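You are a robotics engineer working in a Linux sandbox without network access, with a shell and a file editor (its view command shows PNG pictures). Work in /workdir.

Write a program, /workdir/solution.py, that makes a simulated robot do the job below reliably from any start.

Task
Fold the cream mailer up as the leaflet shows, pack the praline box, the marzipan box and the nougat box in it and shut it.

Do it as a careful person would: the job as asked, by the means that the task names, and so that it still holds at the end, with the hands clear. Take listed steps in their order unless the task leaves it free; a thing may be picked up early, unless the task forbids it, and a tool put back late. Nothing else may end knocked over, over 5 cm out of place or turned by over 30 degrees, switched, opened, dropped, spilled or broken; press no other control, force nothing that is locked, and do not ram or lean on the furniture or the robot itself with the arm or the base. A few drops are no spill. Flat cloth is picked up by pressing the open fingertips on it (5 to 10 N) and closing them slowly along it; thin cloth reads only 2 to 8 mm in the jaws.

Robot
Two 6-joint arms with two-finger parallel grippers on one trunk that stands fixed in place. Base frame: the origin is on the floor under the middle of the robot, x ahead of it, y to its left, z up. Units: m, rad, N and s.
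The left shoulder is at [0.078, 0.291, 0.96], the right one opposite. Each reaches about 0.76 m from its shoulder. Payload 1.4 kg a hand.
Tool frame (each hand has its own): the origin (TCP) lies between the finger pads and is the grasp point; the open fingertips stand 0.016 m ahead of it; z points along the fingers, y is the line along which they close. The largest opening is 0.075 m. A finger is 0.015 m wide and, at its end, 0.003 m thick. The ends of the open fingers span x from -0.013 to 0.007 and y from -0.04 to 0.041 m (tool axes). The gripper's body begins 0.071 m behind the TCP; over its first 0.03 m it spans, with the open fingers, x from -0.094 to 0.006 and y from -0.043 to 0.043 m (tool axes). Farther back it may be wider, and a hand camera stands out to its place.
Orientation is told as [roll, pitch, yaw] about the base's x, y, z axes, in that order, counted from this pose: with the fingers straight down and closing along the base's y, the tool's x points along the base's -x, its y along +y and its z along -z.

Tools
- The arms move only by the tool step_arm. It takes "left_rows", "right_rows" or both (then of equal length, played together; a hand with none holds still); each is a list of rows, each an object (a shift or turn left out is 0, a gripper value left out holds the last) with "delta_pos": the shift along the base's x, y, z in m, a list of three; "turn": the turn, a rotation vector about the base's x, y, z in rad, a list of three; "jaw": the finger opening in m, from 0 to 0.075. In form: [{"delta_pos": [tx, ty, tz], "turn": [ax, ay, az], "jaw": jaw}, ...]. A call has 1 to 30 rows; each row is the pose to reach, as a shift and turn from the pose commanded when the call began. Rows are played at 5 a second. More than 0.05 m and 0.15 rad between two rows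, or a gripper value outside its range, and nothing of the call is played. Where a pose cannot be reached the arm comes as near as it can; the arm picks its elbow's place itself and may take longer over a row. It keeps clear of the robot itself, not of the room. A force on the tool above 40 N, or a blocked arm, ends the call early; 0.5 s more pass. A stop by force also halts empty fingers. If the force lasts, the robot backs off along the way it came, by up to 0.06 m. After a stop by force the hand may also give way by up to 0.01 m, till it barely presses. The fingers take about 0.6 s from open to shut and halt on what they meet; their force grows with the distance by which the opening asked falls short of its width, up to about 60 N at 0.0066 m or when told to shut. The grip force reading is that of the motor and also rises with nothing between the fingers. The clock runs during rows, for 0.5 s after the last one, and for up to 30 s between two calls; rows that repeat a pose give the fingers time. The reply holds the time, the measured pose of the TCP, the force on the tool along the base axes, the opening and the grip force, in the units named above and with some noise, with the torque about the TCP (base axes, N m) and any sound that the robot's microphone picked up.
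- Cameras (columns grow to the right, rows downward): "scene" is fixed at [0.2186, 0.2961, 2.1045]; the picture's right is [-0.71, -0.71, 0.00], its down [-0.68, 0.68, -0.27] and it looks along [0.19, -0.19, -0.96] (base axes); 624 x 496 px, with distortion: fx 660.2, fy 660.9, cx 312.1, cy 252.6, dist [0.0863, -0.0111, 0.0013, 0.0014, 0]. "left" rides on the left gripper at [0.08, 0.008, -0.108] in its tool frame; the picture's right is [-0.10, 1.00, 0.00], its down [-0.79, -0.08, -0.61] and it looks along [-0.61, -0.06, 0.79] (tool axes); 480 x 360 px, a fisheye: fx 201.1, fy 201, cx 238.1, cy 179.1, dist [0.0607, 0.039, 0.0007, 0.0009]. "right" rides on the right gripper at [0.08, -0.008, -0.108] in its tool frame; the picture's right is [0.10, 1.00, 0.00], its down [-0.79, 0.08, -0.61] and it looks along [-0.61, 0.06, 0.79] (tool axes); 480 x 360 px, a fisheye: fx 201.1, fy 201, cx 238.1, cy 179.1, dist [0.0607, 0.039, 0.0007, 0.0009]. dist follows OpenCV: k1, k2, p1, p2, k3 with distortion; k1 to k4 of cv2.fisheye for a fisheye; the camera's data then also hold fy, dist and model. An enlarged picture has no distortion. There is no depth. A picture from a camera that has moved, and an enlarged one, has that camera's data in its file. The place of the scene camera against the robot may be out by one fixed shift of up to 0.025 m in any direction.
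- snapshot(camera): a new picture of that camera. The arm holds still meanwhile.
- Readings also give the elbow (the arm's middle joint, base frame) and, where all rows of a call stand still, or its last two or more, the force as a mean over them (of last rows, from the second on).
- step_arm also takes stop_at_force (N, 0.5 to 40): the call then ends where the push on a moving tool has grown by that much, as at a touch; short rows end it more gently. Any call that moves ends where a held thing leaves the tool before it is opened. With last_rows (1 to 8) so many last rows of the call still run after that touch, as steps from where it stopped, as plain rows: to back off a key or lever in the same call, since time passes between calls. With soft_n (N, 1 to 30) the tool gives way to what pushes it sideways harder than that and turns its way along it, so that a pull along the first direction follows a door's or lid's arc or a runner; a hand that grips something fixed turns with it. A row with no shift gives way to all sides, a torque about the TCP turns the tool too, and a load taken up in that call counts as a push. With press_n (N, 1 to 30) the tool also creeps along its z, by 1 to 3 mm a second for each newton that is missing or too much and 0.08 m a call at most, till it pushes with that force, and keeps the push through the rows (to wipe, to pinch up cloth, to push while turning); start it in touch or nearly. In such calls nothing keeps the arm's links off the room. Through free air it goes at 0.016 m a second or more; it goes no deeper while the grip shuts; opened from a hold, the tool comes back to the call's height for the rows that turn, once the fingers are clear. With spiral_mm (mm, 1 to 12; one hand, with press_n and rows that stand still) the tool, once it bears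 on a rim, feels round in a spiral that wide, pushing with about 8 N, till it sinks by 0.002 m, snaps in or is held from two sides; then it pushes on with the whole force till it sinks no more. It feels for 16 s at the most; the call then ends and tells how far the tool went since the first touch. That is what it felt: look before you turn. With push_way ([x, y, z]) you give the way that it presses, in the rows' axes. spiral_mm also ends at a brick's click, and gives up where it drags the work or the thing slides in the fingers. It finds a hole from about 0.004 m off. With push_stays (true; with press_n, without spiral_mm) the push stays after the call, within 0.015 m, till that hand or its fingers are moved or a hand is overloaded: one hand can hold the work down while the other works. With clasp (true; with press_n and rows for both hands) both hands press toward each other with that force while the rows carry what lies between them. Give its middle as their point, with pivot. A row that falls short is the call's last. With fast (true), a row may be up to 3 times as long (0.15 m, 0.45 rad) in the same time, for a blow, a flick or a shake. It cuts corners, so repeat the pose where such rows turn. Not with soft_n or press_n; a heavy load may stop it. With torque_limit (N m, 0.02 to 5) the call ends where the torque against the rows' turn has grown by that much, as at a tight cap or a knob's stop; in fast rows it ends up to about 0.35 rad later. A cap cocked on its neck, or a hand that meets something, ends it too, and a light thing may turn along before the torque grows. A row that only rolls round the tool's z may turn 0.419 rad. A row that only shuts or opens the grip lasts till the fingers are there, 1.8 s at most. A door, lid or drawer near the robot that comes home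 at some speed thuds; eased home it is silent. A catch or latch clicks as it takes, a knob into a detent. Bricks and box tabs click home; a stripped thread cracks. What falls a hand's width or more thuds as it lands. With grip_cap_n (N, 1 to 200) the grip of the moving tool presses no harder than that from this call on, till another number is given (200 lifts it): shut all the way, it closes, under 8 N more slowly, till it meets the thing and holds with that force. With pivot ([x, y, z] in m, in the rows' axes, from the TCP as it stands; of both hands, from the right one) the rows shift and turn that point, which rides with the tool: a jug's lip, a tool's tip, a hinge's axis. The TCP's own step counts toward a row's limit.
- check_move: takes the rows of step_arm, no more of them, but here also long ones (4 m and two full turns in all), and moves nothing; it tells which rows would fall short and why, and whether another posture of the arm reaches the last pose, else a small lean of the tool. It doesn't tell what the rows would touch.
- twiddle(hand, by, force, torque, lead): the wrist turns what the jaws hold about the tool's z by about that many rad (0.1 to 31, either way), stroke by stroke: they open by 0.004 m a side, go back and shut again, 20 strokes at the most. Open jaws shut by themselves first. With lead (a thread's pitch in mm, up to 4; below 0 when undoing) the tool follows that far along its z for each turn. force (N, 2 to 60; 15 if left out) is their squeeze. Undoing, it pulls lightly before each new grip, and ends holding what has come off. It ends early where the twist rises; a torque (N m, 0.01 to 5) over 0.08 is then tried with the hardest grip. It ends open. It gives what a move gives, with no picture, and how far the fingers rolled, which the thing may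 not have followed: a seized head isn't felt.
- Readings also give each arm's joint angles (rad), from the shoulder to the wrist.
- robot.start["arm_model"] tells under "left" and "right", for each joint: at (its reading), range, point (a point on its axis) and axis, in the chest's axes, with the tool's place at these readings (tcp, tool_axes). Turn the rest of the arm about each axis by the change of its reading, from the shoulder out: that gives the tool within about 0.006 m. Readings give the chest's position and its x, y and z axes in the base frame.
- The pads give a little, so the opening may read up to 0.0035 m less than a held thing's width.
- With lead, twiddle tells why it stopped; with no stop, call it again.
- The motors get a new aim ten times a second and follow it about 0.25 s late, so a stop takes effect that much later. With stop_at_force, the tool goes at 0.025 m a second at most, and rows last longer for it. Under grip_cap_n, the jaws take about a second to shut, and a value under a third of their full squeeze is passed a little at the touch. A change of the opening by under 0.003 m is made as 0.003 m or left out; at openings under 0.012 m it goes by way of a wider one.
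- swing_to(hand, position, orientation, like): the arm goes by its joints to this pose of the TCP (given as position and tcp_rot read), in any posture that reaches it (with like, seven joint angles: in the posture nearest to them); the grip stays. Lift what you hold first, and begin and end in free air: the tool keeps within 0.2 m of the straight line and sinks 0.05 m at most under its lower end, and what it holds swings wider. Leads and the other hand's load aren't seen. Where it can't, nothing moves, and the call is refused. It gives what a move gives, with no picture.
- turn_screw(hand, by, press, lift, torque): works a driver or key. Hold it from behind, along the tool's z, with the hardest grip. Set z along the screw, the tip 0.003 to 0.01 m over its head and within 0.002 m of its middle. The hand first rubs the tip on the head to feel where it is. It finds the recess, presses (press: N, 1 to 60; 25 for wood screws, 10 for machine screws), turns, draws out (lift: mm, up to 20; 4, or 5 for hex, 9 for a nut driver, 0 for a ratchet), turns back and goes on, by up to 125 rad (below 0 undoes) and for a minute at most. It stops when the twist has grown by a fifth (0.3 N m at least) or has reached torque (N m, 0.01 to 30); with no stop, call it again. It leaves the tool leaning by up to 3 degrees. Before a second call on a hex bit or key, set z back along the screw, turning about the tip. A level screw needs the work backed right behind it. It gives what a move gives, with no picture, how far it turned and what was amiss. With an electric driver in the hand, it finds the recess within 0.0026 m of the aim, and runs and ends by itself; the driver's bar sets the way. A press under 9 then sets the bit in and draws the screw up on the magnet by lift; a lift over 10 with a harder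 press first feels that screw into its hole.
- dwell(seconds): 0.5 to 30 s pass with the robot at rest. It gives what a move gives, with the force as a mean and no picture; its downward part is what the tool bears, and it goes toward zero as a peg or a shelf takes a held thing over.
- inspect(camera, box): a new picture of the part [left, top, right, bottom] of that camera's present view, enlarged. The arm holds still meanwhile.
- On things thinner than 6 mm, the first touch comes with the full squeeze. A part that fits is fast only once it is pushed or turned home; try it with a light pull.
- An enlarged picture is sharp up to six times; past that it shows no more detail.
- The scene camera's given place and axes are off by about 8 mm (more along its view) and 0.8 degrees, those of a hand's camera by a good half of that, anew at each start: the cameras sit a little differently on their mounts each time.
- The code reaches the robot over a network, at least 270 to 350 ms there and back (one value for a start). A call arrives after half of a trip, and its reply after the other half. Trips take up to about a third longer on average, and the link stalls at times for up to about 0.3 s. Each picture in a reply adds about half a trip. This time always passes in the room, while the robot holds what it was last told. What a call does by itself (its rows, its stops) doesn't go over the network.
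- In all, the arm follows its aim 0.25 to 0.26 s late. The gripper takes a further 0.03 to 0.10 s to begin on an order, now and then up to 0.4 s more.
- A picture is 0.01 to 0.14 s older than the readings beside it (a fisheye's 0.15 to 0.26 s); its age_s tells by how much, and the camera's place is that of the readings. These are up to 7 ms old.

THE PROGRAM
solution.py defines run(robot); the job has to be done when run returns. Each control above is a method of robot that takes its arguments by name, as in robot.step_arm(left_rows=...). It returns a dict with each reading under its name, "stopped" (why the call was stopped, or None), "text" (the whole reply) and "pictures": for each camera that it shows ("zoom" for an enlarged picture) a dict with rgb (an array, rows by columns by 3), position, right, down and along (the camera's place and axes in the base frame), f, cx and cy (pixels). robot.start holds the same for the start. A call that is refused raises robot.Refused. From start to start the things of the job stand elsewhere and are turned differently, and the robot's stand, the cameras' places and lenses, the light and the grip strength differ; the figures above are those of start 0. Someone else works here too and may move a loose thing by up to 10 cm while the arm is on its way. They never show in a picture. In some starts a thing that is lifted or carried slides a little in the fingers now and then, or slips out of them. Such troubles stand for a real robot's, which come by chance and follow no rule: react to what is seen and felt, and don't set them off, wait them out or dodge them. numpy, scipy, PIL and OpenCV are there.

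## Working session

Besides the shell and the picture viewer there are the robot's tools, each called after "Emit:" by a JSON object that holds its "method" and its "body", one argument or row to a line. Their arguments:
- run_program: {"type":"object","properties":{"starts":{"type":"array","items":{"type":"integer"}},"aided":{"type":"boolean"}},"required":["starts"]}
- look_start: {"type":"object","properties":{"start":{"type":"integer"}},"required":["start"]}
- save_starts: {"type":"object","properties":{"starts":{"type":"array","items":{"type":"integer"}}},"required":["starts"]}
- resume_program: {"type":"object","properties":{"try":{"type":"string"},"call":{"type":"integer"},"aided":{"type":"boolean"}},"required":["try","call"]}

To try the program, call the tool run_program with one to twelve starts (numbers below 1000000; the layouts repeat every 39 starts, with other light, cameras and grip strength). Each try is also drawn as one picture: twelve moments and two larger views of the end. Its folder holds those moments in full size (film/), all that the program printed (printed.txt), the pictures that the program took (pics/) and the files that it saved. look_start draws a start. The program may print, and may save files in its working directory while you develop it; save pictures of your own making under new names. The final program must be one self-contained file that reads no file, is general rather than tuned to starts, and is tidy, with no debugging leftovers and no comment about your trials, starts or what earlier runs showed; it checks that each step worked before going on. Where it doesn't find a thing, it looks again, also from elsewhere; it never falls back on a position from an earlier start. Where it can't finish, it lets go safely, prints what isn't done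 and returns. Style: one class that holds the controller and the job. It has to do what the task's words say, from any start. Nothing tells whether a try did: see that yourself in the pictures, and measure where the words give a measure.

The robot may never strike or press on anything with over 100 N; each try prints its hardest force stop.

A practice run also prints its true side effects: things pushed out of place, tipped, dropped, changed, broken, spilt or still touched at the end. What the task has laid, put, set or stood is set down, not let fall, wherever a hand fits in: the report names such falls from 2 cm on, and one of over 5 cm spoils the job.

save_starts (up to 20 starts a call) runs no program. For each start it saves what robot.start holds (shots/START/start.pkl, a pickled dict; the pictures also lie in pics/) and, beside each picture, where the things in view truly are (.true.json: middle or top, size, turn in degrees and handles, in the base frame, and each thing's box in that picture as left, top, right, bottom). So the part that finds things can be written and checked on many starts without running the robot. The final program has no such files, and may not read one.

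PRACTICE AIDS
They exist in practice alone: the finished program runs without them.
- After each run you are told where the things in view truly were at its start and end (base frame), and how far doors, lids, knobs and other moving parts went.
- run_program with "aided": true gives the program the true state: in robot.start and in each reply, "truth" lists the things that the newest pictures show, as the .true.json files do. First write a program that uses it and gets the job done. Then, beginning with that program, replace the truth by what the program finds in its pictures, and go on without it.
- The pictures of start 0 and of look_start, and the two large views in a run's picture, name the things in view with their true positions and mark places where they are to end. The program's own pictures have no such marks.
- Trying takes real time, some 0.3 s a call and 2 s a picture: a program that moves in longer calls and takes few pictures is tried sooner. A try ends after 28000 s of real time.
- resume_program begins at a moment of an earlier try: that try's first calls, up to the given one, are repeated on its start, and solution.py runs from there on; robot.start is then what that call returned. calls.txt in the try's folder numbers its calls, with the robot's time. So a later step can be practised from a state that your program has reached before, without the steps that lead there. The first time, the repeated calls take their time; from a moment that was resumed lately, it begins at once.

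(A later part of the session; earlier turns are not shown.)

```bash
cd /workdir && wc -l dev/job.py && grep -n "    def \|^def \|^class " dev/job.py
```

```text
2599 dev/job.py
84:def turn(vector):
88:def linked(axes, points, angles, parents):
100:def turn_of(matrix):
104:def unit(vector):
108:def wrapped(angle):
112:def sind(angle):
116:def cosd(angle):
120:def make_panels():
122:    def whole(half):
149:def outer_edge(name):
157:def raster(outlines, holes=()):
165:def look_up(table, uv, *index):
171:def covered(mask, uv, *index):
175:def make_hand():
191:def make_edges():
208:def make_cuboid():
247:def project(view, points):
266:def sample(image, pixels):
272:class Setback(Exception):
276:class MailerJob:
277:    def __init__(self, robot):
299:    def learn_arm(self, hand):
313:    def read_pose(self, hand):
317:    def read_joints(self, hand):
321:    def forward(self, hand, q):
327:    def inverse(self, hand, place, axes, q):
339:    def sag(self, hand, q):
344:    def true_pose(self, hand, q, state=None):
352:    def joints_for(self, hand, place, axes, guess):
362:    def pose(self, hand):
365:    def resync(self, hand):
370:    def anchor(self, hand):
378:    def plan(self, hand, aims, pace):
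409:    def reach(self, hand, place, axes, guess):
419:    def leverage(self, hand, row):
424:    def give(self, hand, row):
429:    def command(self, hand, row):
435:    def force(self, hand):
442:    def move(self, ways, pace=30, trimmed=False, cap=200):
454:    def travel(self, ways):
465:    def correct(self, hand, firm=None, moving=False):
481:    def steer(self, hand, aims, chunk=3, pace=8, within=2.0, tries=3, trimmed=False, cap=200, astray=np.inf):
500:    def cut_up(self, orders):
511:    def play(self, orders, cap):
547:    def harmless(self, stop):
556:    def fold(self, name):
559:    def set_folds(self, folds):
563:    def basis(self):
566:    def world(self, point):
569:    def local(self, point):
573:    def attitude(heading=0.0, lean_u=0.0, lean_v=0.0):
578:    def aim(self, point, axes=None, jaw=None, force=(0, 0, 0), torque=(0, 0, 0), at=(0, 0, 16), **more):
592:    def frames(self, state=None):
599:    def make_view(self, camera, picture):
611:    def unhidden(self, view):
627:    def snap(self, camera):
630:    def camera_pose(self, view, state):
636:    def seat_camera(self, hand, views):
649:        def seated(change):
652:        def pixels(change, points):
673:    def edge_points(self, rots, shifts, eye, pick=slice(None)):
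685:    def crossings(rots, shifts, eye, points):
693:    def edges_in_sight(self, view, state, every=1):
711:    def pixel_values(image, pixels, *index):
715:    def match_edges(self, view, state, reach):
738:    def edge_maps(view, spread):
749:    def support(self, views, state, moves=np.zeros((1, 2))):
759:    def search(self, views):
763:        def around(k, step):
788:    def sweep(self, views):
804:    def edge_system(self, view, state, match):
820:    def camera_twists(self, view, state):
825:    def loosen(self, shift, yaw, folds=np.zeros(len(NAMES))):
829:    def track(self, views, reaches=(4, 3, 2, 2), start=None):
855:    def top_view(self, view, height, pitch):
865:    def tints(self, view):
867:        def split(colour):
878:    def off_blank(self, points):
882:    def find_table_edge(self, views):
894:    def find_leaflet(self, view):
912:    def treat_evidence(self, view, name):
914:        def above(value, limit, width):
928:    def search_treat(self, view, name, height):
951:    def outline_maps(view):
960:    def fit_treat(self, view, name, centre, yaw):
982:    def which_treat(view, centre, yaw, expected):
995:    def search_blank(self, view, near=None):
1024:    def scene(self, folds, place=None, tip=("front", 0.0)):
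1034:    def body(self, hand, q, jaw):
1042:    def sent_body(self, hand, aim):
1047:    def obstacle(self, hand):
1050:    def room(self, points, scene, touch, other, least=-np.inf):
1070:    def slack(self, hand, q):
1076:    def own_room(self, hand, q):
1084:    def rehearse(self, hand, aims, other=None, least=0.0):
1106:    def insist(self, plan, *given):
1117:    def go_to(self, hand, aim):
1119:        def detours(axes):
1153:    def get_to(self, hand, aim):
1162:    def vantage(self, hand, target, far, ahead, aside, spin=0):
1173:    def park(self, hand, first=0):
1184:    def survey(self):
1210:    def lookout(x, y, lean):
1213:    def overview(self):
1226:    def calibrate(self, hand):
1246:    def take_bearings(self, view):
1259:    def apart(first, second):
1263:    def locate(self, views, thorough=False, least=0.3):
1297:    def led(self):
1301:    def free(self):
1304:    def glance(self, hand):
1310:    def look(self):
1321:    def spot_treats(self, view, least=0.48):
1341:    def find_treat(self, name):
1351:    def course(self, *stops, step=8):
1361:    def at_rest(self, path):
1371:    def effort(self, name, aim, folds, rests, press):
1385:    def grasp(spot, into, side):
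1390:    def pinches(self, name):
1409:    def on_panel(name, grasp, scene, jaw=0.0, back=0.0, **more):
1415:    def find_hold(self, hand, bodies, scenes, spots, force):
1437:    def press(self, hand, aim):
1442:    def landing(aim):
1447:    def let_go(self, *hands):
1452:    def plan_grip(self, hand, name, start, scenes, bodies):
1465:    def clear_of(name):
1469:    def pinch(self, hand, name, grasp):
1478:    def gripping(self, hand):
1481:    def check_pinch(self, hand):
1485:    def holding(self, hand, scene, press=0.0, **more):
1488:    def lead(self, hand, path, press=0.0, stay=0, heave=lambda folds: 0.0):
1501:    def sprung(self):
1505:    def relax(self, hand):
1508:    def tow(self, hand, goal):
1516:    def release(self, hand):
1522:    def leeway(self, places):
1533:    def suppose(self, places, plan):
1546:    def places_near(self, x, y, yaw, inset=0.07):
1553:    def flat_places(self):
1561:    def arrange(self, plan, places, within=np.inf):
1578:    def bring(self, goal):
1592:    def route(self, goal):
1609:    def plan_slide(self, places):
1639:    def plan_drag(self, goal):
1651:    def along(self, hand, track):
1657:    def slide(self, route, force=8.0):
1676:    def leant(self, hand, point):
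1684:    def by_flap(self, name, axes, far, height, jaw=28, force=(0, 0), aside=0.0, **more):
1691:    def lift_by_edge(self, hand, name, axes, push):
1693:        def at(angle, force=(0, 0), gap=0.0, rows=1):
1708:    def push_over(self, name, axes, first, last, aside=0.0):
1713:        def at(angle, gap, pushing):
1727:    def bodies(self, hand, aims, other=None):
1732:    def wing_axes(self, aims_for, leans):
1746:    def plan_wing(self):
1755:    def raise_wing(self):
1775:    def plan_back(self):
1794:    def bear_down(self, hand):
1804:    def raise_back(self):
1823:    def plan_crease(self, grasp):
1834:    def crease_front(self):
1836:        def plan(start):
1845:        def plan_from_here():
1866:    def plan_push(self):
1882:    def push_aims(self, grasp, angle):
1886:    def farthest(self, hand, name, grasp, first):
1890:    def push_front(self):
1915:    def thread(self, hand, station, keys, ways):
1929:        def blocked(i, first, second):
1950:    def touching(self, name, spot, axes, scene, gap=0.0, force=0.0, back=0.0, **more):
1959:    def swayed(self, name, angle):
1966:    def plan_swing(self, hand, name, last, lows=EAR_LOWS):
1973:        def station(angle, axes):
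1985:    def push_spot(self, hand, name, angle=0.0, low=EAR_LOWS[0]):
1991:    def scrapes(self, name):
1994:    def swing_aims(self, hand, name, last, turning, low):
2001:        def at(angle, gap=0.0, share=0.0, back=0.0, sway=last):
2009:        def leave(peak):
2017:    def swing_flap(self, hand, name, last):
2030:    def roll_aims(self, side, along, lean_v, under):
2038:        def axes(lean):
2069:    def plan_roll(self, hand, other=None):
2082:    def roll_side(self, hand):
2109:    def find_top(self, hand, u, v, scenes, bodies, inset=0.0):
2123:    def press_top(self, hand, aim, force):
2130:    def plan_side(self, hand, start, lows):
2145:    def loose_ears(self, side):
2148:    def joints_at(self, hand, aim):
2151:    def slanted_places(self, side):
2159:    def take_front(self, side):
2161:        def plan(places, lows):
2178:    def rolled(self, side):
2181:    def press_side(self, hand):
2192:    def latch(self, folds):
2203:    def loose_flaps(self, hand):
2207:    def plan_flaps(self, hand):
2212:        def plan(held, lid):
2230:    def fold_flaps(self, hand):
2243:    def box_places(self):
2246:    def corner_aims(self, u, heading, lean_u):
2252:        def at(lid, tuck, gap=0.0, back=0.0, share=0.0, **more):
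2270:    def lid_aims(self, spot, axes, first):
2272:        def at(lid, gap=0.0, force=0.0, **more):
2279:    def plan_press(self, hand, first, other, least=-np.inf):
2288:    def plan_shut(self):
2305:    def shut(self):
2328:    def hold_shut(self, hand, home):
2338:    def press_lid(self):
2353:    def pick_aims(self, name, way):
2366:    def place_aims(self, name, way, lean, pitch):
2375:    def plan_pick(self, name):
2377:        def cost(way):
2391:    def plan_place(self, name, way):
2404:    def pack(self, name):
2423:    def check_treat(self, name, within):
2431:    def note_packed(self, name):
2435:    def feel_under(self, name, way, eye):
2451:    def look_inside(self, name):
2469:    def tints_at(self, view, points):
2476:    def carry(self, name, way, leans):
2510:    def check_grip(self, name):
2516:    def height_of(self, name):
2521:    def next_step(self):
2549:    def let_go_of_all(self):
2563:    def work(self):
2586:    def do(self):
```

```bash
cd /workdir && sed -n '1,330p' dev/job.py
```

```text
"""Fold the mailer as its leaflet shows, pack the three treat boxes and shut it."""
import re
from collections import Counter
from contextlib import suppress
from functools import cache
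from itertools import product, takewhile

import cv2
import numpy as np
from scipy.spatial import cKDTree
from scipy.spatial.transform import Rotation, Slerp

HANDS = ("left", "right")
TABLE = 0.72
UP = np.array([0.0, 0.0, 1.0])
TIP = np.array([0.0, 0.0, 0.016])
DOWNWARD = np.diag([-1.0, 1.0, -1.0])
JOINTS = [0, 1, 3, 4, 5, 6]
STIFFNESS = np.array([80.0, 80.0, 80.0, 12.0, 10.0, 10.0])
FRICTION_LAG = np.array([4.0, 13.0, 8.0, 10.0, 9.0, 7.0]) * 1e-3
UNSEEN_GIVE = np.array([0.0, 0.0, 0.0, 0.01, 0.01, 0.01])
STRAIN = 0.15
STRAIGHT_ELBOW = 0.25
HALF_CARD = 0.0015
OTHER = {"left": "right", "right": "left"}
SIGN = {"left": -1, "right": 1}
SIDE = (" outer", " top", " inner")
EARS = (" front ear", " back ear")
OPEN = 0.03
FLOOR_SPOTS = sorted(product((0, -30, 30, -60, 60), (0, -22, 22, -34, -42)), key=lambda spot: np.hypot(*spot))
HOLD_WAYS = sorted(product((0, -30, 30, -60, 60, -90, 90, -120, 120), (0, 12, -12, 23, -23, 33, -33), (0, -10, -20, -30, 10)),
                   key=lambda way: np.hypot(*way[1:]))
# Rolling a side up: its three creases' angles, the finger's distance down the inner wall, the hand's lean.
SIDE_ROLL = ((14, 3, 3, 47, 55), (40, 8, 8, 46, 50), (65, 8, 8, 44, 44), (90, 12, 8, 42, 35), (90, 44, 13, 42, 24),
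             (90, 74, 14, 42, 12), (90, 86, 30, 42, 6), (90, 90, 50, 43, 2), (90, 88, 72, 45, 0))
# How far backward a crease can rest, and how far forward.
LEAST_ANGLES = {"tuck": -15, "wing": -30, "lid": -48, "back ear": -55}
MOST_ANGLE = 1.85
ELASTIC = 11.0
KEPT = 0.6
SLIP = 0.45
YIELD = 18.0
TUCK_YIELD = 30.0
EAR_PEAK = 156.0
WING_UP = 92.0
LOW_ON_WING = 0.175
TIPPED = 12.0
PAST_UPRIGHT = 98.0
LIFTED = 56.0
TOP_SPOTS = [(81, -8), (78, 16), (83, -22), (80, 24), (77, -14)]
DRAG_GRIP = 10.0
SWAY = 99.0
# Leading the back wall over: its angle, and those of the lid, the wing and the ears that the table bends.
BACK_COURSE = ((35, 0, 25, 0), (70, 0, 5, 0), (100, 0, 0, 0), (134, -34, -8, 0), (162, -62, -15, -75))
# The lid's flaps: the least angle at which each goes into the box, and how far it is swung over.
FLAPS = {"tuck": (52, 124), "left wing": (83, 162), "right wing": (83, 154)}
PUSH_SPOTS = {"front ear": (126, -87), "back ear": (126, 87), "back": (75, 90), "wing": (123, 170), "tuck": (-25, 266)}
# Where the push on a loose back wall's ear may begin: the nearer to the floor, the less the ear's corner drags there.
EAR_LOWS = (77, 87, 100)
MOST_TRIES = 6
ROOMY = 12.0
HOOK = 32.0
TUCKED = 115.0
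SETTLE = 28
CAUGHT = 66.0
TREATS = {"praline box": (0.020, 0.037, 0.0095), "marzipan box": (0.020, 0.038, 0.0085), "nougat box": (0.019, 0.036, 0.0085)}
# Where each box is to lie across the mailer's floor, and how far to the right of that it is lowered.
SLOT = {"praline box": (-41, 0), "marzipan box": (3, 6), "nougat box": (45, 5)}
# The least by which each treat's box is greener or redder than the card.
TINTS = {"praline box": -0.24, "marzipan box": -0.24, "nougat box": 0.05}
GENTLE = 10.0
GRIP_HEIGHT = 0.008
BOARD = 0.01
# Ways to look at something: distance, lean back, lean outward, turn about the fingers.
PARKS = [(0.26, 12, 38), (0.28, 0, 32), (0.28, 26, 44)]
SURVEY_WAYS = [(0.24, 0, 10, 0), (0.17, 8, 8, 0), (0.13, 15, 20, 70), (0.13, 25, -10, -35), (0.14, 15, 45, 0)]
LOOKOUTS = [(0.25, 0.52, 0), (0.32, 0.2, 0), (0.4, 0.1, 14)]
VIAS = [(0, 0.1, 0.24), (-0.06, 0.2, 0.2), (-0.08, 0.1, 0.3)]
SEARCH_SPOTS = [(0.47, -0.22), (0.36, -0.24), (0.58, -0.2), (0.45, -0.05), (0.3, -0.14), (0.47, -0.36), (0.42, 0.12)]

g=lambda v:','.join(f'{x:.0f}' for x in v)


def turn(vector):
    return cv2.Rodrigues(np.asarray(vector, float))[0]


def linked(axes, points, angles, parents):
    """Rotations and shifts of links that each turn about a line on their parent; the first has none."""
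    skew = axes[:, [[0, 2, 1], [2, 0, 0], [1, 0, 0]]] * [[0, -1, 1], [1, 0, -1], [-1, 1, 0]]
    change = np.sin(angles)[:, None, None] * skew + (1 - np.cos(angles))[:, None, None] * (skew @ skew)
    poses = np.zeros((len(axes), 4, 4))
    poses[:, :3] = np.concatenate([change, -change @ points[..., None]], 2)
    poses += np.eye(4)
    for k in range(1, len(poses)):
        poses[k] = poses[parents[k]] @ poses[k]
    return poses[:, :3, :3], poses[:, :3, 3]


def turn_of(matrix):
    return Rotation.from_matrix(matrix).as_rotvec()


def unit(vector):
    return vector / np.linalg.norm(vector, axis=-1, keepdims=True)


def wrapped(angle):
    return (angle + np.pi) % (2 * np.pi) - np.pi


def sind(angle):
    return np.sin(np.radians(angle))


def cosd(angle):
    return np.cos(np.radians(angle))


def make_panels():
    """The blank in mm, u to the right and v toward the lid: parent, hinge point, hinge axis, outline."""
    def whole(half):
        return half + [(-u, v) for u, v in half[::-1]]

    notch = [(11 * cosd(a), -117.8 + 11 * sind(a)) for a in (0, 30, 60)]
    tuck = [(73.5, 221.2), (73.5, 258.4), (71.8, 266.6), (67, 273.9), (59.6, 278.8), (51.3, 280.4)]
    ear = [(85, 57.8), (133.1, 57.8), (137.2, 62), (137.2, 100), (111.7, 114.3), (85, 115.6)]
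    outer = [(88.3, 54.3), (95, 56), (153, 56), (153, -56), (95, -56), (88.3, -54.3)]
    top = [(151.3, 52), (158.1, 52), (158.1, -52), (151.3, -52)]
    inner = [(158.1, 51.6), (221.7, 48.6), (221.7, -48.6), (158.1, -51.6)]
    wing = [(77, 120.6), (85.7, 121.8), (95, 125.2), (105.2, 131.6), (115.6, 141.5), (125, 153),
            (132.9, 165.3), (132.9, 197.3), (77, 217.3)]
    panels = {
        "floor": (None, (0, 0), (1, 0), whole([(88.3, -54), (88.3, 54)])),
        "front": ("floor", (0, -54), (-1, 0), whole([(86.7, -54), (86.7, -117.8)] + notch)),
        "back": ("floor", (0, 54), (1, 0), whole([(86.7, 54), (86.7, 118)])),
        "lid": ("back", (0, 117.4), (1, 0), whole([(78.7, 117.4), (78.7, 222.8)])),
        "tuck": ("lid", (0, 221.2), (1, 0), whole(tuck)),
    }
    for s, side in ((1, "right"), (-1, "left")):
        for name, parent, hinge, outline, flip in (
                ("front ear", "front", 85, ear, -1), ("back ear", "back", 85, ear, 1),
                ("outer", "floor", 88.3, outer, 1), ("top", side + " outer", 151.3, top, 1),
                ("inner", side + " top", 158.1, inner, 1), ("wing", "lid", 77, wing, 1)):
            panels[side + " " + name] = (parent, (s * hinge, 0), (0, -s), [(s * u, flip * v) for u, v in outline])
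    return panels


def outer_edge(name):
    """The way out from a panel's crease, how far its outer edge lies that way, and the crease's point behind its middle."""
    _, hinge, axis, outline = PANELS[name]
    out = np.array([-axis[1], axis[0], 0.0])
    far = (np.array(outline) - hinge) @ out[:2]
    return out, far.max(), np.r_[np.array(outline)[far == far.max()].mean(0), 0] - far.max() * out


def raster(outlines, holes=()):
    mask = np.zeros((960, 1040), np.uint8)
    for value, shapes in ((1, outlines), (0, holes)):
        for shape in shapes:
            cv2.fillPoly(mask, [np.int32((np.array(shape) + [260, 160]) * 32)], value, shift=4)
    return mask


def look_up(table, uv, *index):
    row = np.minimum(np.maximum(uv[..., 1] * 2000 + 320.5, 0), 959).astype(int)
    col = np.minimum(np.maximum(uv[..., 0] * 2000 + 520.5, 0), 1039).astype(int)
    return table[index + (row, col)]


def covered(mask, uv, *index):
    return look_up(mask, uv, *index) > 0


def make_hand():
    """Points on the shut hand in its own axes, and the side to which each moves as the fingers open."""
    points = []
    for z in (16, 11, 5, -1, -8, -15, -23, -32, -42, -53):
        back = np.interp(z, (-54, -49, -40, -21, 16), (-96, -75, -57, -39, -7))
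        thick = np.interp(z, (-64, -40, -11, 16), (24, 18.6, 6.6, 2))
        points += [(x, s * y, z, s) for x in np.linspace(back, 6.5, 3 + int(-back / 11)) for s in (1, -1) for y in (0, thick)]
    points += [(x, y, z, 0) for x in np.linspace(-96, 6, 8) for y in np.linspace(-46, 46, 7) for z in (-60, -72, -85)
               if z != -72 or abs(y) == 46 or x in (-96, 6)]
    points += [(-44 + 29 * cosd(a), 29 * sind(a), z, 0) for a in range(0, 360, 45) for z in range(-100, -170, -16)]
    points += [(x, 0, -125, 0) for x in range(-10, 70, 12)]
    points += [(85 + x, y, -115 + z, 0) for x, y, z in product((-18, 0, 18), (-22, 0, 22), (-18, 0, 18))]
    points = np.array(points)
    return points[:, :3] / 1000, np.outer(points[:, 3], (0, 0.5, 0))


def make_edges():
    """Points along the cut edges and the creases: panel, whether on a crease, place, direction along and out of the panel."""
    found = []
    for k, outline in [(k, PANELS[name][3]) for k, name in enumerate(NAMES)] + [(0, slot) for slot in SLOTS]:
        corners = np.array(outline, float) / 1000
        for a, b in zip(corners, np.roll(corners, -1, 0)):
            along, count = unit(b - a), round(np.linalg.norm(b - a) / 0.0035)
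            for i in range(count):
                point = a + (b - a) * (i + 0.5) / count
                for out in (along[::-1] * (1, -1), along[::-1] * (-1, 1)):
                    crease = k > 0 and abs((point - HINGES[k, :2]) @ out) < 1e-6 and out @ outer_edge(NAMES[k])[0][:2] < -0.99
                    if crease or covered(BLANK, point - 0.0012 * out) and not covered(BLANK, point + 0.0009 * out):
                        found.append((k, crease, *point, 0, *along, 0, *out, 0))
    found = np.array(found)
    return found[:, 0].astype(int), found[:, 1] > 0, found[:, 2:5], found[:, 5:8], found[:, 8:]


def make_cuboid():
    """Points along the edges of a cube of half size one: place, direction along the edge, and the two faces that meet there."""
    eye = np.eye(3)
    found = [(a * eye[k - 1] + b * eye[k - 2] + part * eye[k], eye[k], a * eye[k - 1], b * eye[k - 2])
             for k, count in enumerate((8, 14, 3)) for a, b in product((1, -1), repeat=2) for part in np.linspace(-1, 1, count + 2)[1:-1]]
    return np.moveaxis(found, 1, 0)


PANELS = make_panels()
CUBOID = make_cuboid()
NAMES = list(PANELS)
SLOTS = [[(a * u, b * v) for u, v in ((80.6, 17), (85.6, 17), (85.6, 40.2), (80.6, 40.2))]
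         for a in (1, -1) for b in (1, -1)]
HINGES = np.array([np.r_[PANELS[name][1], 0] / 1000 for name in NAMES])
AXES = np.array([np.r_[PANELS[name][2], 0.0] for name in NAMES])
SPRING = np.array([2.4e-3 * np.ptp(np.array(PANELS[name][3]) @ PANELS[name][2]) for name in NAMES])
MASKS = np.array([raster([PANELS[name][3]]) for name in NAMES])
BLANK = raster([PANELS[name][3] for name in NAMES], SLOTS)
GAPS = np.array([np.uint8(np.minimum(cv2.distanceTransform(1 - mask, cv2.DIST_L2, 5), 255)) for mask in MASKS])
HAND, HAND_SIDE = make_hand()
BALL = unit(np.array([p for p in np.ndindex(3, 3, 3) if p.count(1) in (0, 2)]) - 1.0)
FROM_TIP = np.r_[(TIP[2] - HAND[:, 2]) * 1000, np.full(8 * len(BALL), 1e3), np.full(2 * len(BALL), -1)]
PLATFORM = (np.array([-0.1, 0.0, 0.5]), 0.0, np.array([0.262, 0.6, 0.367]))
EDGE_PANEL, EDGE_CREASE, EDGE_POINT, EDGE_ALONG, EDGE_OUT = make_edges()
LEAST = np.radians([LEAST_ANGLES.get(name.removeprefix("left ").removeprefix("right "), -6) for name in NAMES])
PARENTS = np.array([0] + [NAMES.index(PANELS[name][0]) for name in NAMES[1:]])

# What is estimated: each arm's errors (joint offsets, shift and tilt of its base, twist of its camera,
# and the small turn and shift that differ from pose to pose), the mailer's place and each crease's angle.
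ARM = {"left": slice(0, 21), "right": slice(21, 42)}
ARM_SPREAD = np.array([0.012, 0.02, 0.02, 0.05, 0.02, 0.06] + [0.007] * 3 + [0.012] * 3 + [0.004] * 3
                      + [0.003] * 3 + [0.001] * 3)
PLACE = slice(42, 45)
FOLD = slice(45, 45 + len(NAMES))
CARRIES = np.eye(len(NAMES), dtype=bool)
for child in range(len(NAMES) - 1, 0, -1):
    CARRIES[PARENTS[child]] |= CARRIES[child]


def project(view, points):
    local = (points - view["place"]) @ view["axes"]
    x, y, z = np.moveaxis(local, -1, 0)
    k = view.get("dist")
    if view.get("model") == "fisheye":
        r = np.hypot(x, y) + 1e-12
        t = np.arctan2(r, z)
        gain = t * (1 + k[0] * t ** 2 + k[1] * t ** 4 + k[2] * t ** 6 + k[3] * t ** 8) / r
        x, y = x * gain, y * gain
    else:
        x, y = x / np.maximum(z, 1e-3), y / np.maximum(z, 1e-3)
        if k is not None:
            r2 = np.minimum(x * x + y * y, 2.0)
            gain = 1 + k[0] * r2 + k[1] * r2 ** 2 + k[4] * r2 ** 3
            x, y = (x * gain + 2 * k[2] * x * y + k[3] * (r2 + 2 * x * x),
                    y * gain + k[2] * (r2 + 2 * y * y) + 2 * k[3] * x * y)
    return np.stack([view["f"] * x + view["cx"], view.get("fy", view["f"]) * y + view["cy"]], -1)


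def sample(image, pixels):
    grid = np.ascontiguousarray(pixels, np.float32).reshape(len(pixels), -1, 2)
    values = cv2.remap(image, grid, None, cv2.INTER_LINEAR, borderMode=cv2.BORDER_REPLICATE)
    return values.reshape(pixels.shape[:-1] + image.shape[2:])


class Setback(Exception):
    """A step cannot go on as planned."""


class MailerJob:
    def __init__(self, robot):
        self.robot = robot
        self.reading = robot.start
        self.state = np.zeros(FOLD.stop)
        self.cov = np.diag(np.r_[ARM_SPREAD, ARM_SPREAD, 1.0, 1.0, 1.0, np.full(len(NAMES), 1e-4)] ** 2)
        self.chain, self.mount, self.lens = {}, {}, {}
        self.sent, self.last, self.jaw, self.trim = {}, {}, {}, {}
        self.blocks = {"platform": PLATFORM}
        self.rests = dict.fromkeys(NAMES, 0.0)
        self.held, self.carried, self.cargo = {}, None, None
        self.table_edge = 0.31
        self.wood = {}
        self.latched, self.laid, self.packed, self.clicks = set(), set(), set(), 0
        self.tries, self.stumbles, self.stood, self.felt, self.daring = Counter(), 0, 0.0, 0.0, 0.0
        self.seen = np.zeros(len(NAMES))
        self.lag = {hand: np.array([FRICTION_LAG, FRICTION_LAG]) for hand in HANDS}
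        for hand in HANDS:
            self.learn_arm(hand)
            self.resync(hand)

    # ---- the arms ----

    def learn_arm(self, hand):
        start = self.robot.start
        model, picture = start["arm_model"][hand], start["pictures"][hand]
        chest = np.array(start["chest position"])
        self.chain[hand] = dict(
            at=np.array(model["at"])[JOINTS], limits=np.array(model["range"])[JOINTS],
            points=np.array(model["point"])[JOINTS] + chest, axes=unit(np.array(model["axis"])[JOINTS]),
            tcp=np.array(model["tcp"]) + chest, tool=turn(turn_of(np.array(model["tool_axes"]).T)),
            rest=np.array([0.6 if hand == "left" else -0.6, 0.5, 1.2, 0.8, 1.57, 0.0]))
        self.chain[hand]["limits"][2, 0] = STRAIGHT_ELBOW
        place, axes = self.read_pose(hand)
        camera = np.c_[picture["right"], picture["down"], picture["along"]]
        self.mount[hand] = self.lens[hand] = (axes.T @ (picture["position"] - place), turn(turn_of(axes.T @ camera)))

    def read_pose(self, hand):
        axes = Rotation.from_euler("xyz", self.reading[hand + "_tcp_rot"]).as_matrix() @ DOWNWARD
        return np.array(self.reading[hand + "_position"]), axes

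    def read_joints(self, hand):
        guess = np.array(self.reading[hand + "_joint angles"])[JOINTS]
        return self.inverse(hand, *self.read_pose(hand), guess)[0]

    def forward(self, hand, q):
        chain = self.chain[hand]
        rots, shifts = linked(chain["axes"], chain["points"], q - chain["at"], range(-1, 5))
        points, axes = ((rots @ chain[key][..., None])[..., 0] for key in ("points", "axes"))
        return rots[-1] @ chain["tcp"] + shifts[-1], rots[-1] @ chain["tool"], points + shifts, axes

    def inverse(self, hand, place, axes, q):
        limits = self.chain[hand]["limits"]
        for _ in range(40):
            here, rot, points, hinges = self.forward(hand, q)
```

```bash
cd /workdir && sed -n '330,600p' dev/job.py
```

```text
            here, rot, points, hinges = self.forward(hand, q)
            error = np.concatenate([place - here, 0.2 * cv2.Rodrigues(axes @ rot.T)[0].ravel()])
            if np.abs(error).max() < 1e-5:
                break
            jac = np.concatenate([np.cross(hinges, here - points), 0.2 * hinges], 1).T
            step = jac.T @ np.linalg.solve(jac @ jac.T + 1e-5 * np.eye(6), error)
            q = np.clip(q + step * min(1, 0.4 / np.abs(step).max()), limits[:, 0] - 0.1, limits[:, 1] + 0.1)
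        return q, np.linalg.norm(error)

    def sag(self, hand, q):
        """How far the wrist hangs under the hand's weight without its motors telling."""
        place, axes, points, hinges = self.forward(hand, q)
        return UNSEEN_GIVE * (np.cross(hinges, place + axes @ (-0.03, 0, -0.12) - points) @ (-11 * UP))

    def true_pose(self, hand, q, state=None):
        errors = (self.state if state is None else state)[ARM[hand]]
        place, axes = self.forward(hand, q + errors[:6] + self.sag(hand, q))[:2]
        base, tilt = self.chain[hand]["points"][0], turn(errors[9:12])
        tip = base + tilt @ (place + axes @ TIP - base) + errors[6:9] + errors[18:]
        axes = turn(errors[15:18]) @ tilt @ axes
        return tip - axes @ TIP, axes

    def joints_for(self, hand, place, axes, guess):
        """The readings at which the tool truly has this pose, and whether the arm gets there."""
        errors, limits = self.state[ARM[hand]], self.chain[hand]["limits"]
        base, tilt = self.chain[hand]["points"][0], turn(errors[9:12])
        tip = base + tilt.T @ (place + axes @ TIP - errors[6:9] - errors[18:] - base)
        axes = tilt.T @ turn(-errors[15:18]) @ axes
        q, miss = self.inverse(hand, tip - axes @ TIP, axes, guess + errors[:6])
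        q = q - errors[:6] - self.sag(hand, q)
        return q, miss < 1e-3 and (q > limits[:, 0] + 0.02).all() and (q < limits[:, 1] - 0.02).all()

    def pose(self, hand):
        return self.true_pose(hand, self.read_joints(hand))

    def resync(self, hand):
        self.last[hand] = dict(q=self.read_joints(hand), jaw=self.reading[hand + "_width"], at=TIP, load=np.zeros(6),
                               way=np.zeros(6), strain=STRAIN)
        self.jaw[hand], self.trim[hand] = self.last[hand]["jaw"], np.zeros(6)

    def anchor(self, hand):
        """Command the pose that is read, so that it is known what the next rows count from."""
        reading, pose = self.reading, self.read_pose(hand)
        with suppress(self.robot.Refused):
            self.reading = self.robot.swing_to(hand=hand, position=reading[hand + "_position"], orientation=reading[hand + "_tcp_rot"],
                                               like=reading[hand + "_joint angles"])
        self.sent[hand], self.jaw[hand] = pose, -1.0

    def plan(self, hand, aims, pace):
        """Rows of joint readings that lead through the aims: straight lines, or by the joints for a swing."""
        rows = [self.last[hand]]
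        for aim in aims:
            old = rows[-1]
            place, axes = self.true_pose(hand, old["q"])
            at, load, jaw = aim.get("at", TIP), aim.get("load", np.zeros(6)), aim.get("jaw", old["jaw"])
            start, strain = place + axes @ at, old.get("strain", STRAIN)
            end, twist = aim.get("point", start), turn_of(aim.get("axes", axes) @ axes.T)
            step = aim.get("pace", pace) / 1000
            count = max(np.linalg.norm(end - start) / step, np.linalg.norm(twist) / min(0.11, 0.03 + 4 * step),
                        np.linalg.norm((load - old["load"])[:3]) / 3, aim.get("rows", 1))
            if aim.get("swing"):
                goal = self.reach(hand, end - aim["axes"] @ at, aim["axes"], self.chain[hand]["rest"])
                count = max(count, np.abs(goal - old["q"]) @ (14, 14, 10, 5, 5, 3) / 1.5, np.abs(goal - old["q"]).max() * 10)
            count = int(np.ceil(count - 1e-6))
            parts = np.arange(1, count + 1) / count
            if aim is aims[-1] and np.linalg.norm(end - start) / count > 0.007:
                parts = np.r_[parts[:-1], 1 - 0.4 / count, 1 - 0.12 / count, 1]
            for part in parts:
                if aim.get("swing"):
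                    q = old["q"] + part * (goal - old["q"])
                else:
                    rot = turn(twist * part) @ axes
                    q = self.reach(hand, start + (end - start) * part - rot @ at, rot, rows[-1]["q"])
                rows.append(dict(q=q, at=at, load=old["load"] + (load - old["load"]) * part, folds=aim.get("folds", {}),
                                 jaw=old["jaw"] + (jaw - old["jaw"]) * part if aim.get("ease") else jaw,
                                 strain=strain + (aim.get("strain", STRAIN) - strain) * part,
                                 way=np.clip(rows[-1]["way"] + (q - rows[-1]["q"]) / 0.0015, -1, 1)))
        return rows

    def reach(self, hand, place, axes, guess):
        """The readings for this pose, or for one that falls a few millimetres short of it."""
        q, possible = self.joints_for(hand, place, axes, guess)
        if not possible:
            q = np.clip(q, *(self.chain[hand]["limits"] + (0.02, -0.02)).T)
            nearest, rot = self.true_pose(hand, q)
            if np.linalg.norm(np.r_[nearest - place, 0.1 * turn_of(rot @ axes.T)]) > 0.01:
                raise Setback(f"the {hand} hand cannot reach {np.round(place, 3)}")
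        return q

    def leverage(self, hand, row):
        """How the row's tool point shifts and turns with each joint."""
        place, axes, points, hinges = self.forward(hand, row["q"])
        return np.c_[np.cross(hinges, place + axes @ row["at"] - points), hinges]

    def give(self, hand, row):
        """How far beyond the row's readings the soft joints have to be sent to push with its load."""
        give = self.leverage(hand, row) @ row["load"] / STIFFNESS
        return give / max(1, np.abs(give).max() / row.get("strain", STRAIN))

    def command(self, hand, row):
        """The pose to ask for so that the joints come to the row's readings and push with its load."""
        q = row["q"] + self.give(hand, row) + row["way"] * np.where(row["way"] > 0, *self.lag[hand]) + self.trim[hand]
        limits = self.chain[hand]["limits"]
        return self.forward(hand, np.clip(q, limits[:, 0] + 0.01, limits[:, 1] - 0.01))[:2]

    def force(self, hand):
        """The force that the tool exerts, from how far the joints stay behind their command."""
        row, q = self.last[hand], self.read_joints(hand)
        behind = self.inverse(hand, *self.sent[hand], q)[0] - q - row["way"] * np.where(row["way"] > 0, *self.lag[hand])
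        weight = 1 / FRICTION_LAG
        return np.linalg.lstsq(self.leverage(hand, dict(row, q=q))[:, :3] * (weight / STIFFNESS)[:, None], behind * weight)[0]

    def move(self, ways, pace=30, trimmed=False, cap=200):
        """Play each hand's aims; pace is the longest step of a row in mm, cap the hardest grip in N."""
        plans = {hand: self.plan(hand, aims, pace) for hand, aims in ways.items()}
        length = max(map(len, plans.values()))
        for hand, rows in plans.items():
            rows += rows[-1:] * (length + 1 - len(rows))
            self.trim[hand] = self.trim[hand] * trimmed
        orders = [{hand: (*self.command(hand, rows[i]), rows[i]) for hand, rows in plans.items()} for i in range(1, length + 1)]
        self.stumbles = 0
        while orders:
            orders = self.play(orders, cap)

    def travel(self, ways):
        """Move through free air, and learn from where the joints come to rest how much they stick."""
        before = {hand: self.last[hand]["q"] for hand in ways}
        self.move(ways)
        for hand in ways:
            row = self.last[hand]
            short = (row["q"] - self.read_joints(hand)) * row["way"]
            for j in np.flatnonzero(((row["q"] - before[hand]) * row["way"] > 0.04) & (np.abs(row["way"]) == 1)):
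                shares = (0.4, 0.2) if row["way"][j] > 0 else (0.2, 0.4)
                self.lag[hand][:, j] = np.clip(self.lag[hand][:, j] + np.multiply(shares, np.clip(short[j], -0.01, 0.01)), 0, 0.03)

    def correct(self, hand, firm=None, moving=False):
        """Trim the commands by what the joints fall short, except along a firm contact. Gives the miss in mm.

        A joint that has gone too far, and is not one of those moving on, is drawn back through its friction instead."""
        row = self.last[hand]
        short, lever = row["q"] - self.read_joints(hand), self.leverage(hand, row)[:, :3]
        if firm is not None:
            torque = lever @ firm
            short -= torque / STIFFNESS * (torque @ short) / (torque @ (torque / STIFFNESS))
        back = (np.sign(short) * row["way"] < 0.9) & np.logical_not(moving)
        matters = np.abs(short) * np.maximum(np.linalg.norm(lever, axis=1), 0.1) > 0.0015
        self.last[hand] = dict(row, way=np.where(back & matters, np.sign(short), row["way"]))
        trim = self.trim[hand] + short - back * np.clip(short, -FRICTION_LAG, FRICTION_LAG)
        self.trim[hand] = np.clip(trim, -3 / STIFFNESS - 0.01, 3 / STIFFNESS + 0.01)
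        return np.linalg.norm(short @ lever) * 1000

    def steer(self, hand, aims, chunk=3, pace=8, within=2.0, tries=3, trimmed=False, cap=200, astray=np.inf):
        """Lead one hand through the aims in short stretches, correcting it by its readings. Gives the aims that it got through.

        Where it is astray by so many mm it is corrected before it goes on, and it gives up where that does not help."""
        for first in range(0, len(aims), chunk):
            stretch, onward, before = aims[first:first + chunk], first + chunk < len(aims), self.last[hand]["q"]
            partner = {OTHER[hand]: [aim["partner"] for aim in stretch]} if "partner" in stretch[0] else {}
            self.move({hand: stretch} | partner, pace, trimmed or first > 0, cap)
            moving = onward & ((self.last[hand]["q"] - before) * self.last[hand]["way"] > 0.012)
            miss = self.correct(hand, stretch[-1].get("firm"), moving)
            for _ in range(min(tries, 2) if onward else tries):
                if miss < (astray if onward else within):
                    break
                self.move({hand: [dict(stretch[-1], swing=False, rows=1)]}, pace, True, cap)
                miss = self.correct(hand, stretch[-1].get("firm"))
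            if miss > 1.7 * astray:
                return aims[:first]
        return aims

    def cut_up(self, orders):
        """Steps through the ordered poses that are short enough for a row, each with the number of orders done by then."""
        poses = self.sent
        for done, order in enumerate(orders):
            gaps = {hand: (place - poses[hand][0], turn_of(axes @ poses[hand][1].T)) for hand, (place, axes, _) in order.items()}
            parts = 1 + int(max(max(np.linalg.norm(shift) / 0.046, np.linalg.norm(twist) / 0.14) for shift, twist in gaps.values()))
            for part in np.arange(1, parts + 1) / parts:
                yield done + int(part), {hand: (poses[hand][0] + part * shift, turn(part * twist) @ poses[hand][1], order[hand][2])
                                         for hand, (shift, twist) in gaps.items()}
            poses = order

    def play(self, orders, cap):
        """Make one call of the orders, and give those that are left."""
        steps, calls = list(self.cut_up(orders[:30]))[:30], {}
        for hand in orders[0]:
            (origin, basis), calls[hand + "_rows"] = self.sent[hand], []
            for place, axes, row in (step[hand] for _, step in steps):
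                order = dict(delta_pos=(place - origin).tolist(), turn=turn_of(axes @ basis.T).tolist())
                if abs(row["jaw"] - self.jaw[hand]) >= 0.003:
                    order["jaw"] = self.jaw[hand] = float(row["jaw"])
                calls[hand + "_rows"].append(order)
                self.sent[hand], self.last[hand] = (place, axes), dict(row, folds={})
                self.set_folds(row.get("folds", {}))
        try:
            self.reading = self.robot.step_arm(**calls, grip_cap_n=GENTLE if self.carried else cap)
        except self.robot.Refused as refusal:
            self.reading = dict(self.reading, text="", stopped=str(refusal))
        self.clicks += self.reading["text"].count("click")
        stop = self.reading["stopped"]
        halted = [hand for hand in HANDS if stop or f"{hand} hand out of reach" in self.reading["text"]]
        if not halted:
            return orders[steps[-1][0]:]
        idle, (row, pressing) = {hand: (*self.sent[hand], self.last[hand]) for hand in HANDS}, self.harmless(stop or "")
        for hand in halted:
            self.anchor(hand)
        self.stumbles += 1
        if row and self.stumbles < 4:
            print('   stumble', stop[:70])
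            orders = [idle | order for order in orders[min(max(1, steps[min(row, len(steps)) - 1][0]), len(orders) - 1):]]
            for order, hand in product(orders, pressing):
                eased = dict(order[hand][2], load=0.85 * order[hand][2]["load"], strain=0.85 * order[hand][2]["strain"])
                order[hand] = (*self.command(hand, eased), eased)
            return orders
        for hand in halted:
            self.resync(hand)
        raise Setback(stop or f"the {halted[0]} hand fell short")

    def harmless(self, stop):
        """The row at which a call stopped, if only card slid out of idle fingers or a hand met what it was to press on, and that hand."""
        row, hand, why = (re.findall(r"row (\d+) \((\w+) hand\): the (held|arm)", stop) or [(0, "left", "")])[0]
        if why == "held":
            return int(row) * (hand not in self.held and not self.carried), []
        return int(row) * (self.last[hand]["load"][2] < -5), [hand]

    # ---- the mailer's own frame: mm, u to its right, v toward its lid, heights above the table ----

    def fold(self, name):
        return float(np.degrees(self.state[FOLD][NAMES.index(name)]))

    def set_folds(self, folds):
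        for name, angle in folds.items():
            self.state[FOLD][NAMES.index(name)] = np.radians(angle)

    def basis(self):
        return turn(UP * self.state[PLACE][2])

    def world(self, point):
        return np.r_[self.state[PLACE][:2], TABLE] + self.basis() @ point / 1000

    def local(self, point):
        return (point - np.r_[self.state[PLACE][:2], TABLE]) @ self.basis() * 1000

    @staticmethod
    def attitude(heading=0.0, lean_u=0.0, lean_v=0.0):
        """Fingers down with the camera in front, turned by the heading, then the wrist leant toward u and v."""
        down = np.array([[0.0, -1.0, 0.0], [-1.0, 0.0, 0.0], [0.0, 0.0, -1.0]])
        return turn(np.radians([-lean_v, lean_u, 0])) @ turn(UP * np.radians(heading)) @ down

    def aim(self, point, axes=None, jaw=None, force=(0, 0, 0), torque=(0, 0, 0), at=(0, 0, 16), **more):
        """A waypoint: the tool's point `at` is to be at this point and exert this force and torque."""
        basis = self.basis()
        more.update(point=self.world(point), at=np.array(at) / 1000, load=np.r_[basis @ force, basis @ torque])
        if axes is not None:
            more["axes"] = basis @ axes
        if "firm" in more:
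            more["firm"] = basis @ more["firm"]
        if jaw is not None:
            more["jaw"] = jaw / 1000
        return more

    # ---- seeing ----

    def frames(self, state=None):
        """Rotation and shift that carry each panel from the flat drawing to where it is."""
        state = self.state if state is None else state
        (x, y, yaw), (rots, shifts) = state[PLACE], linked(AXES, HINGES, state[FOLD] * (np.arange(len(NAMES)) > 0), PARENTS)
        basis = turn(UP * yaw)
        return basis @ rots, shifts @ basis.T + (x, y, TABLE + HALF_CARD)

    def make_view(self, camera, picture):
        view = dict(picture, hand=camera if camera in HANDS else None, place=np.array(picture["position"]),
```

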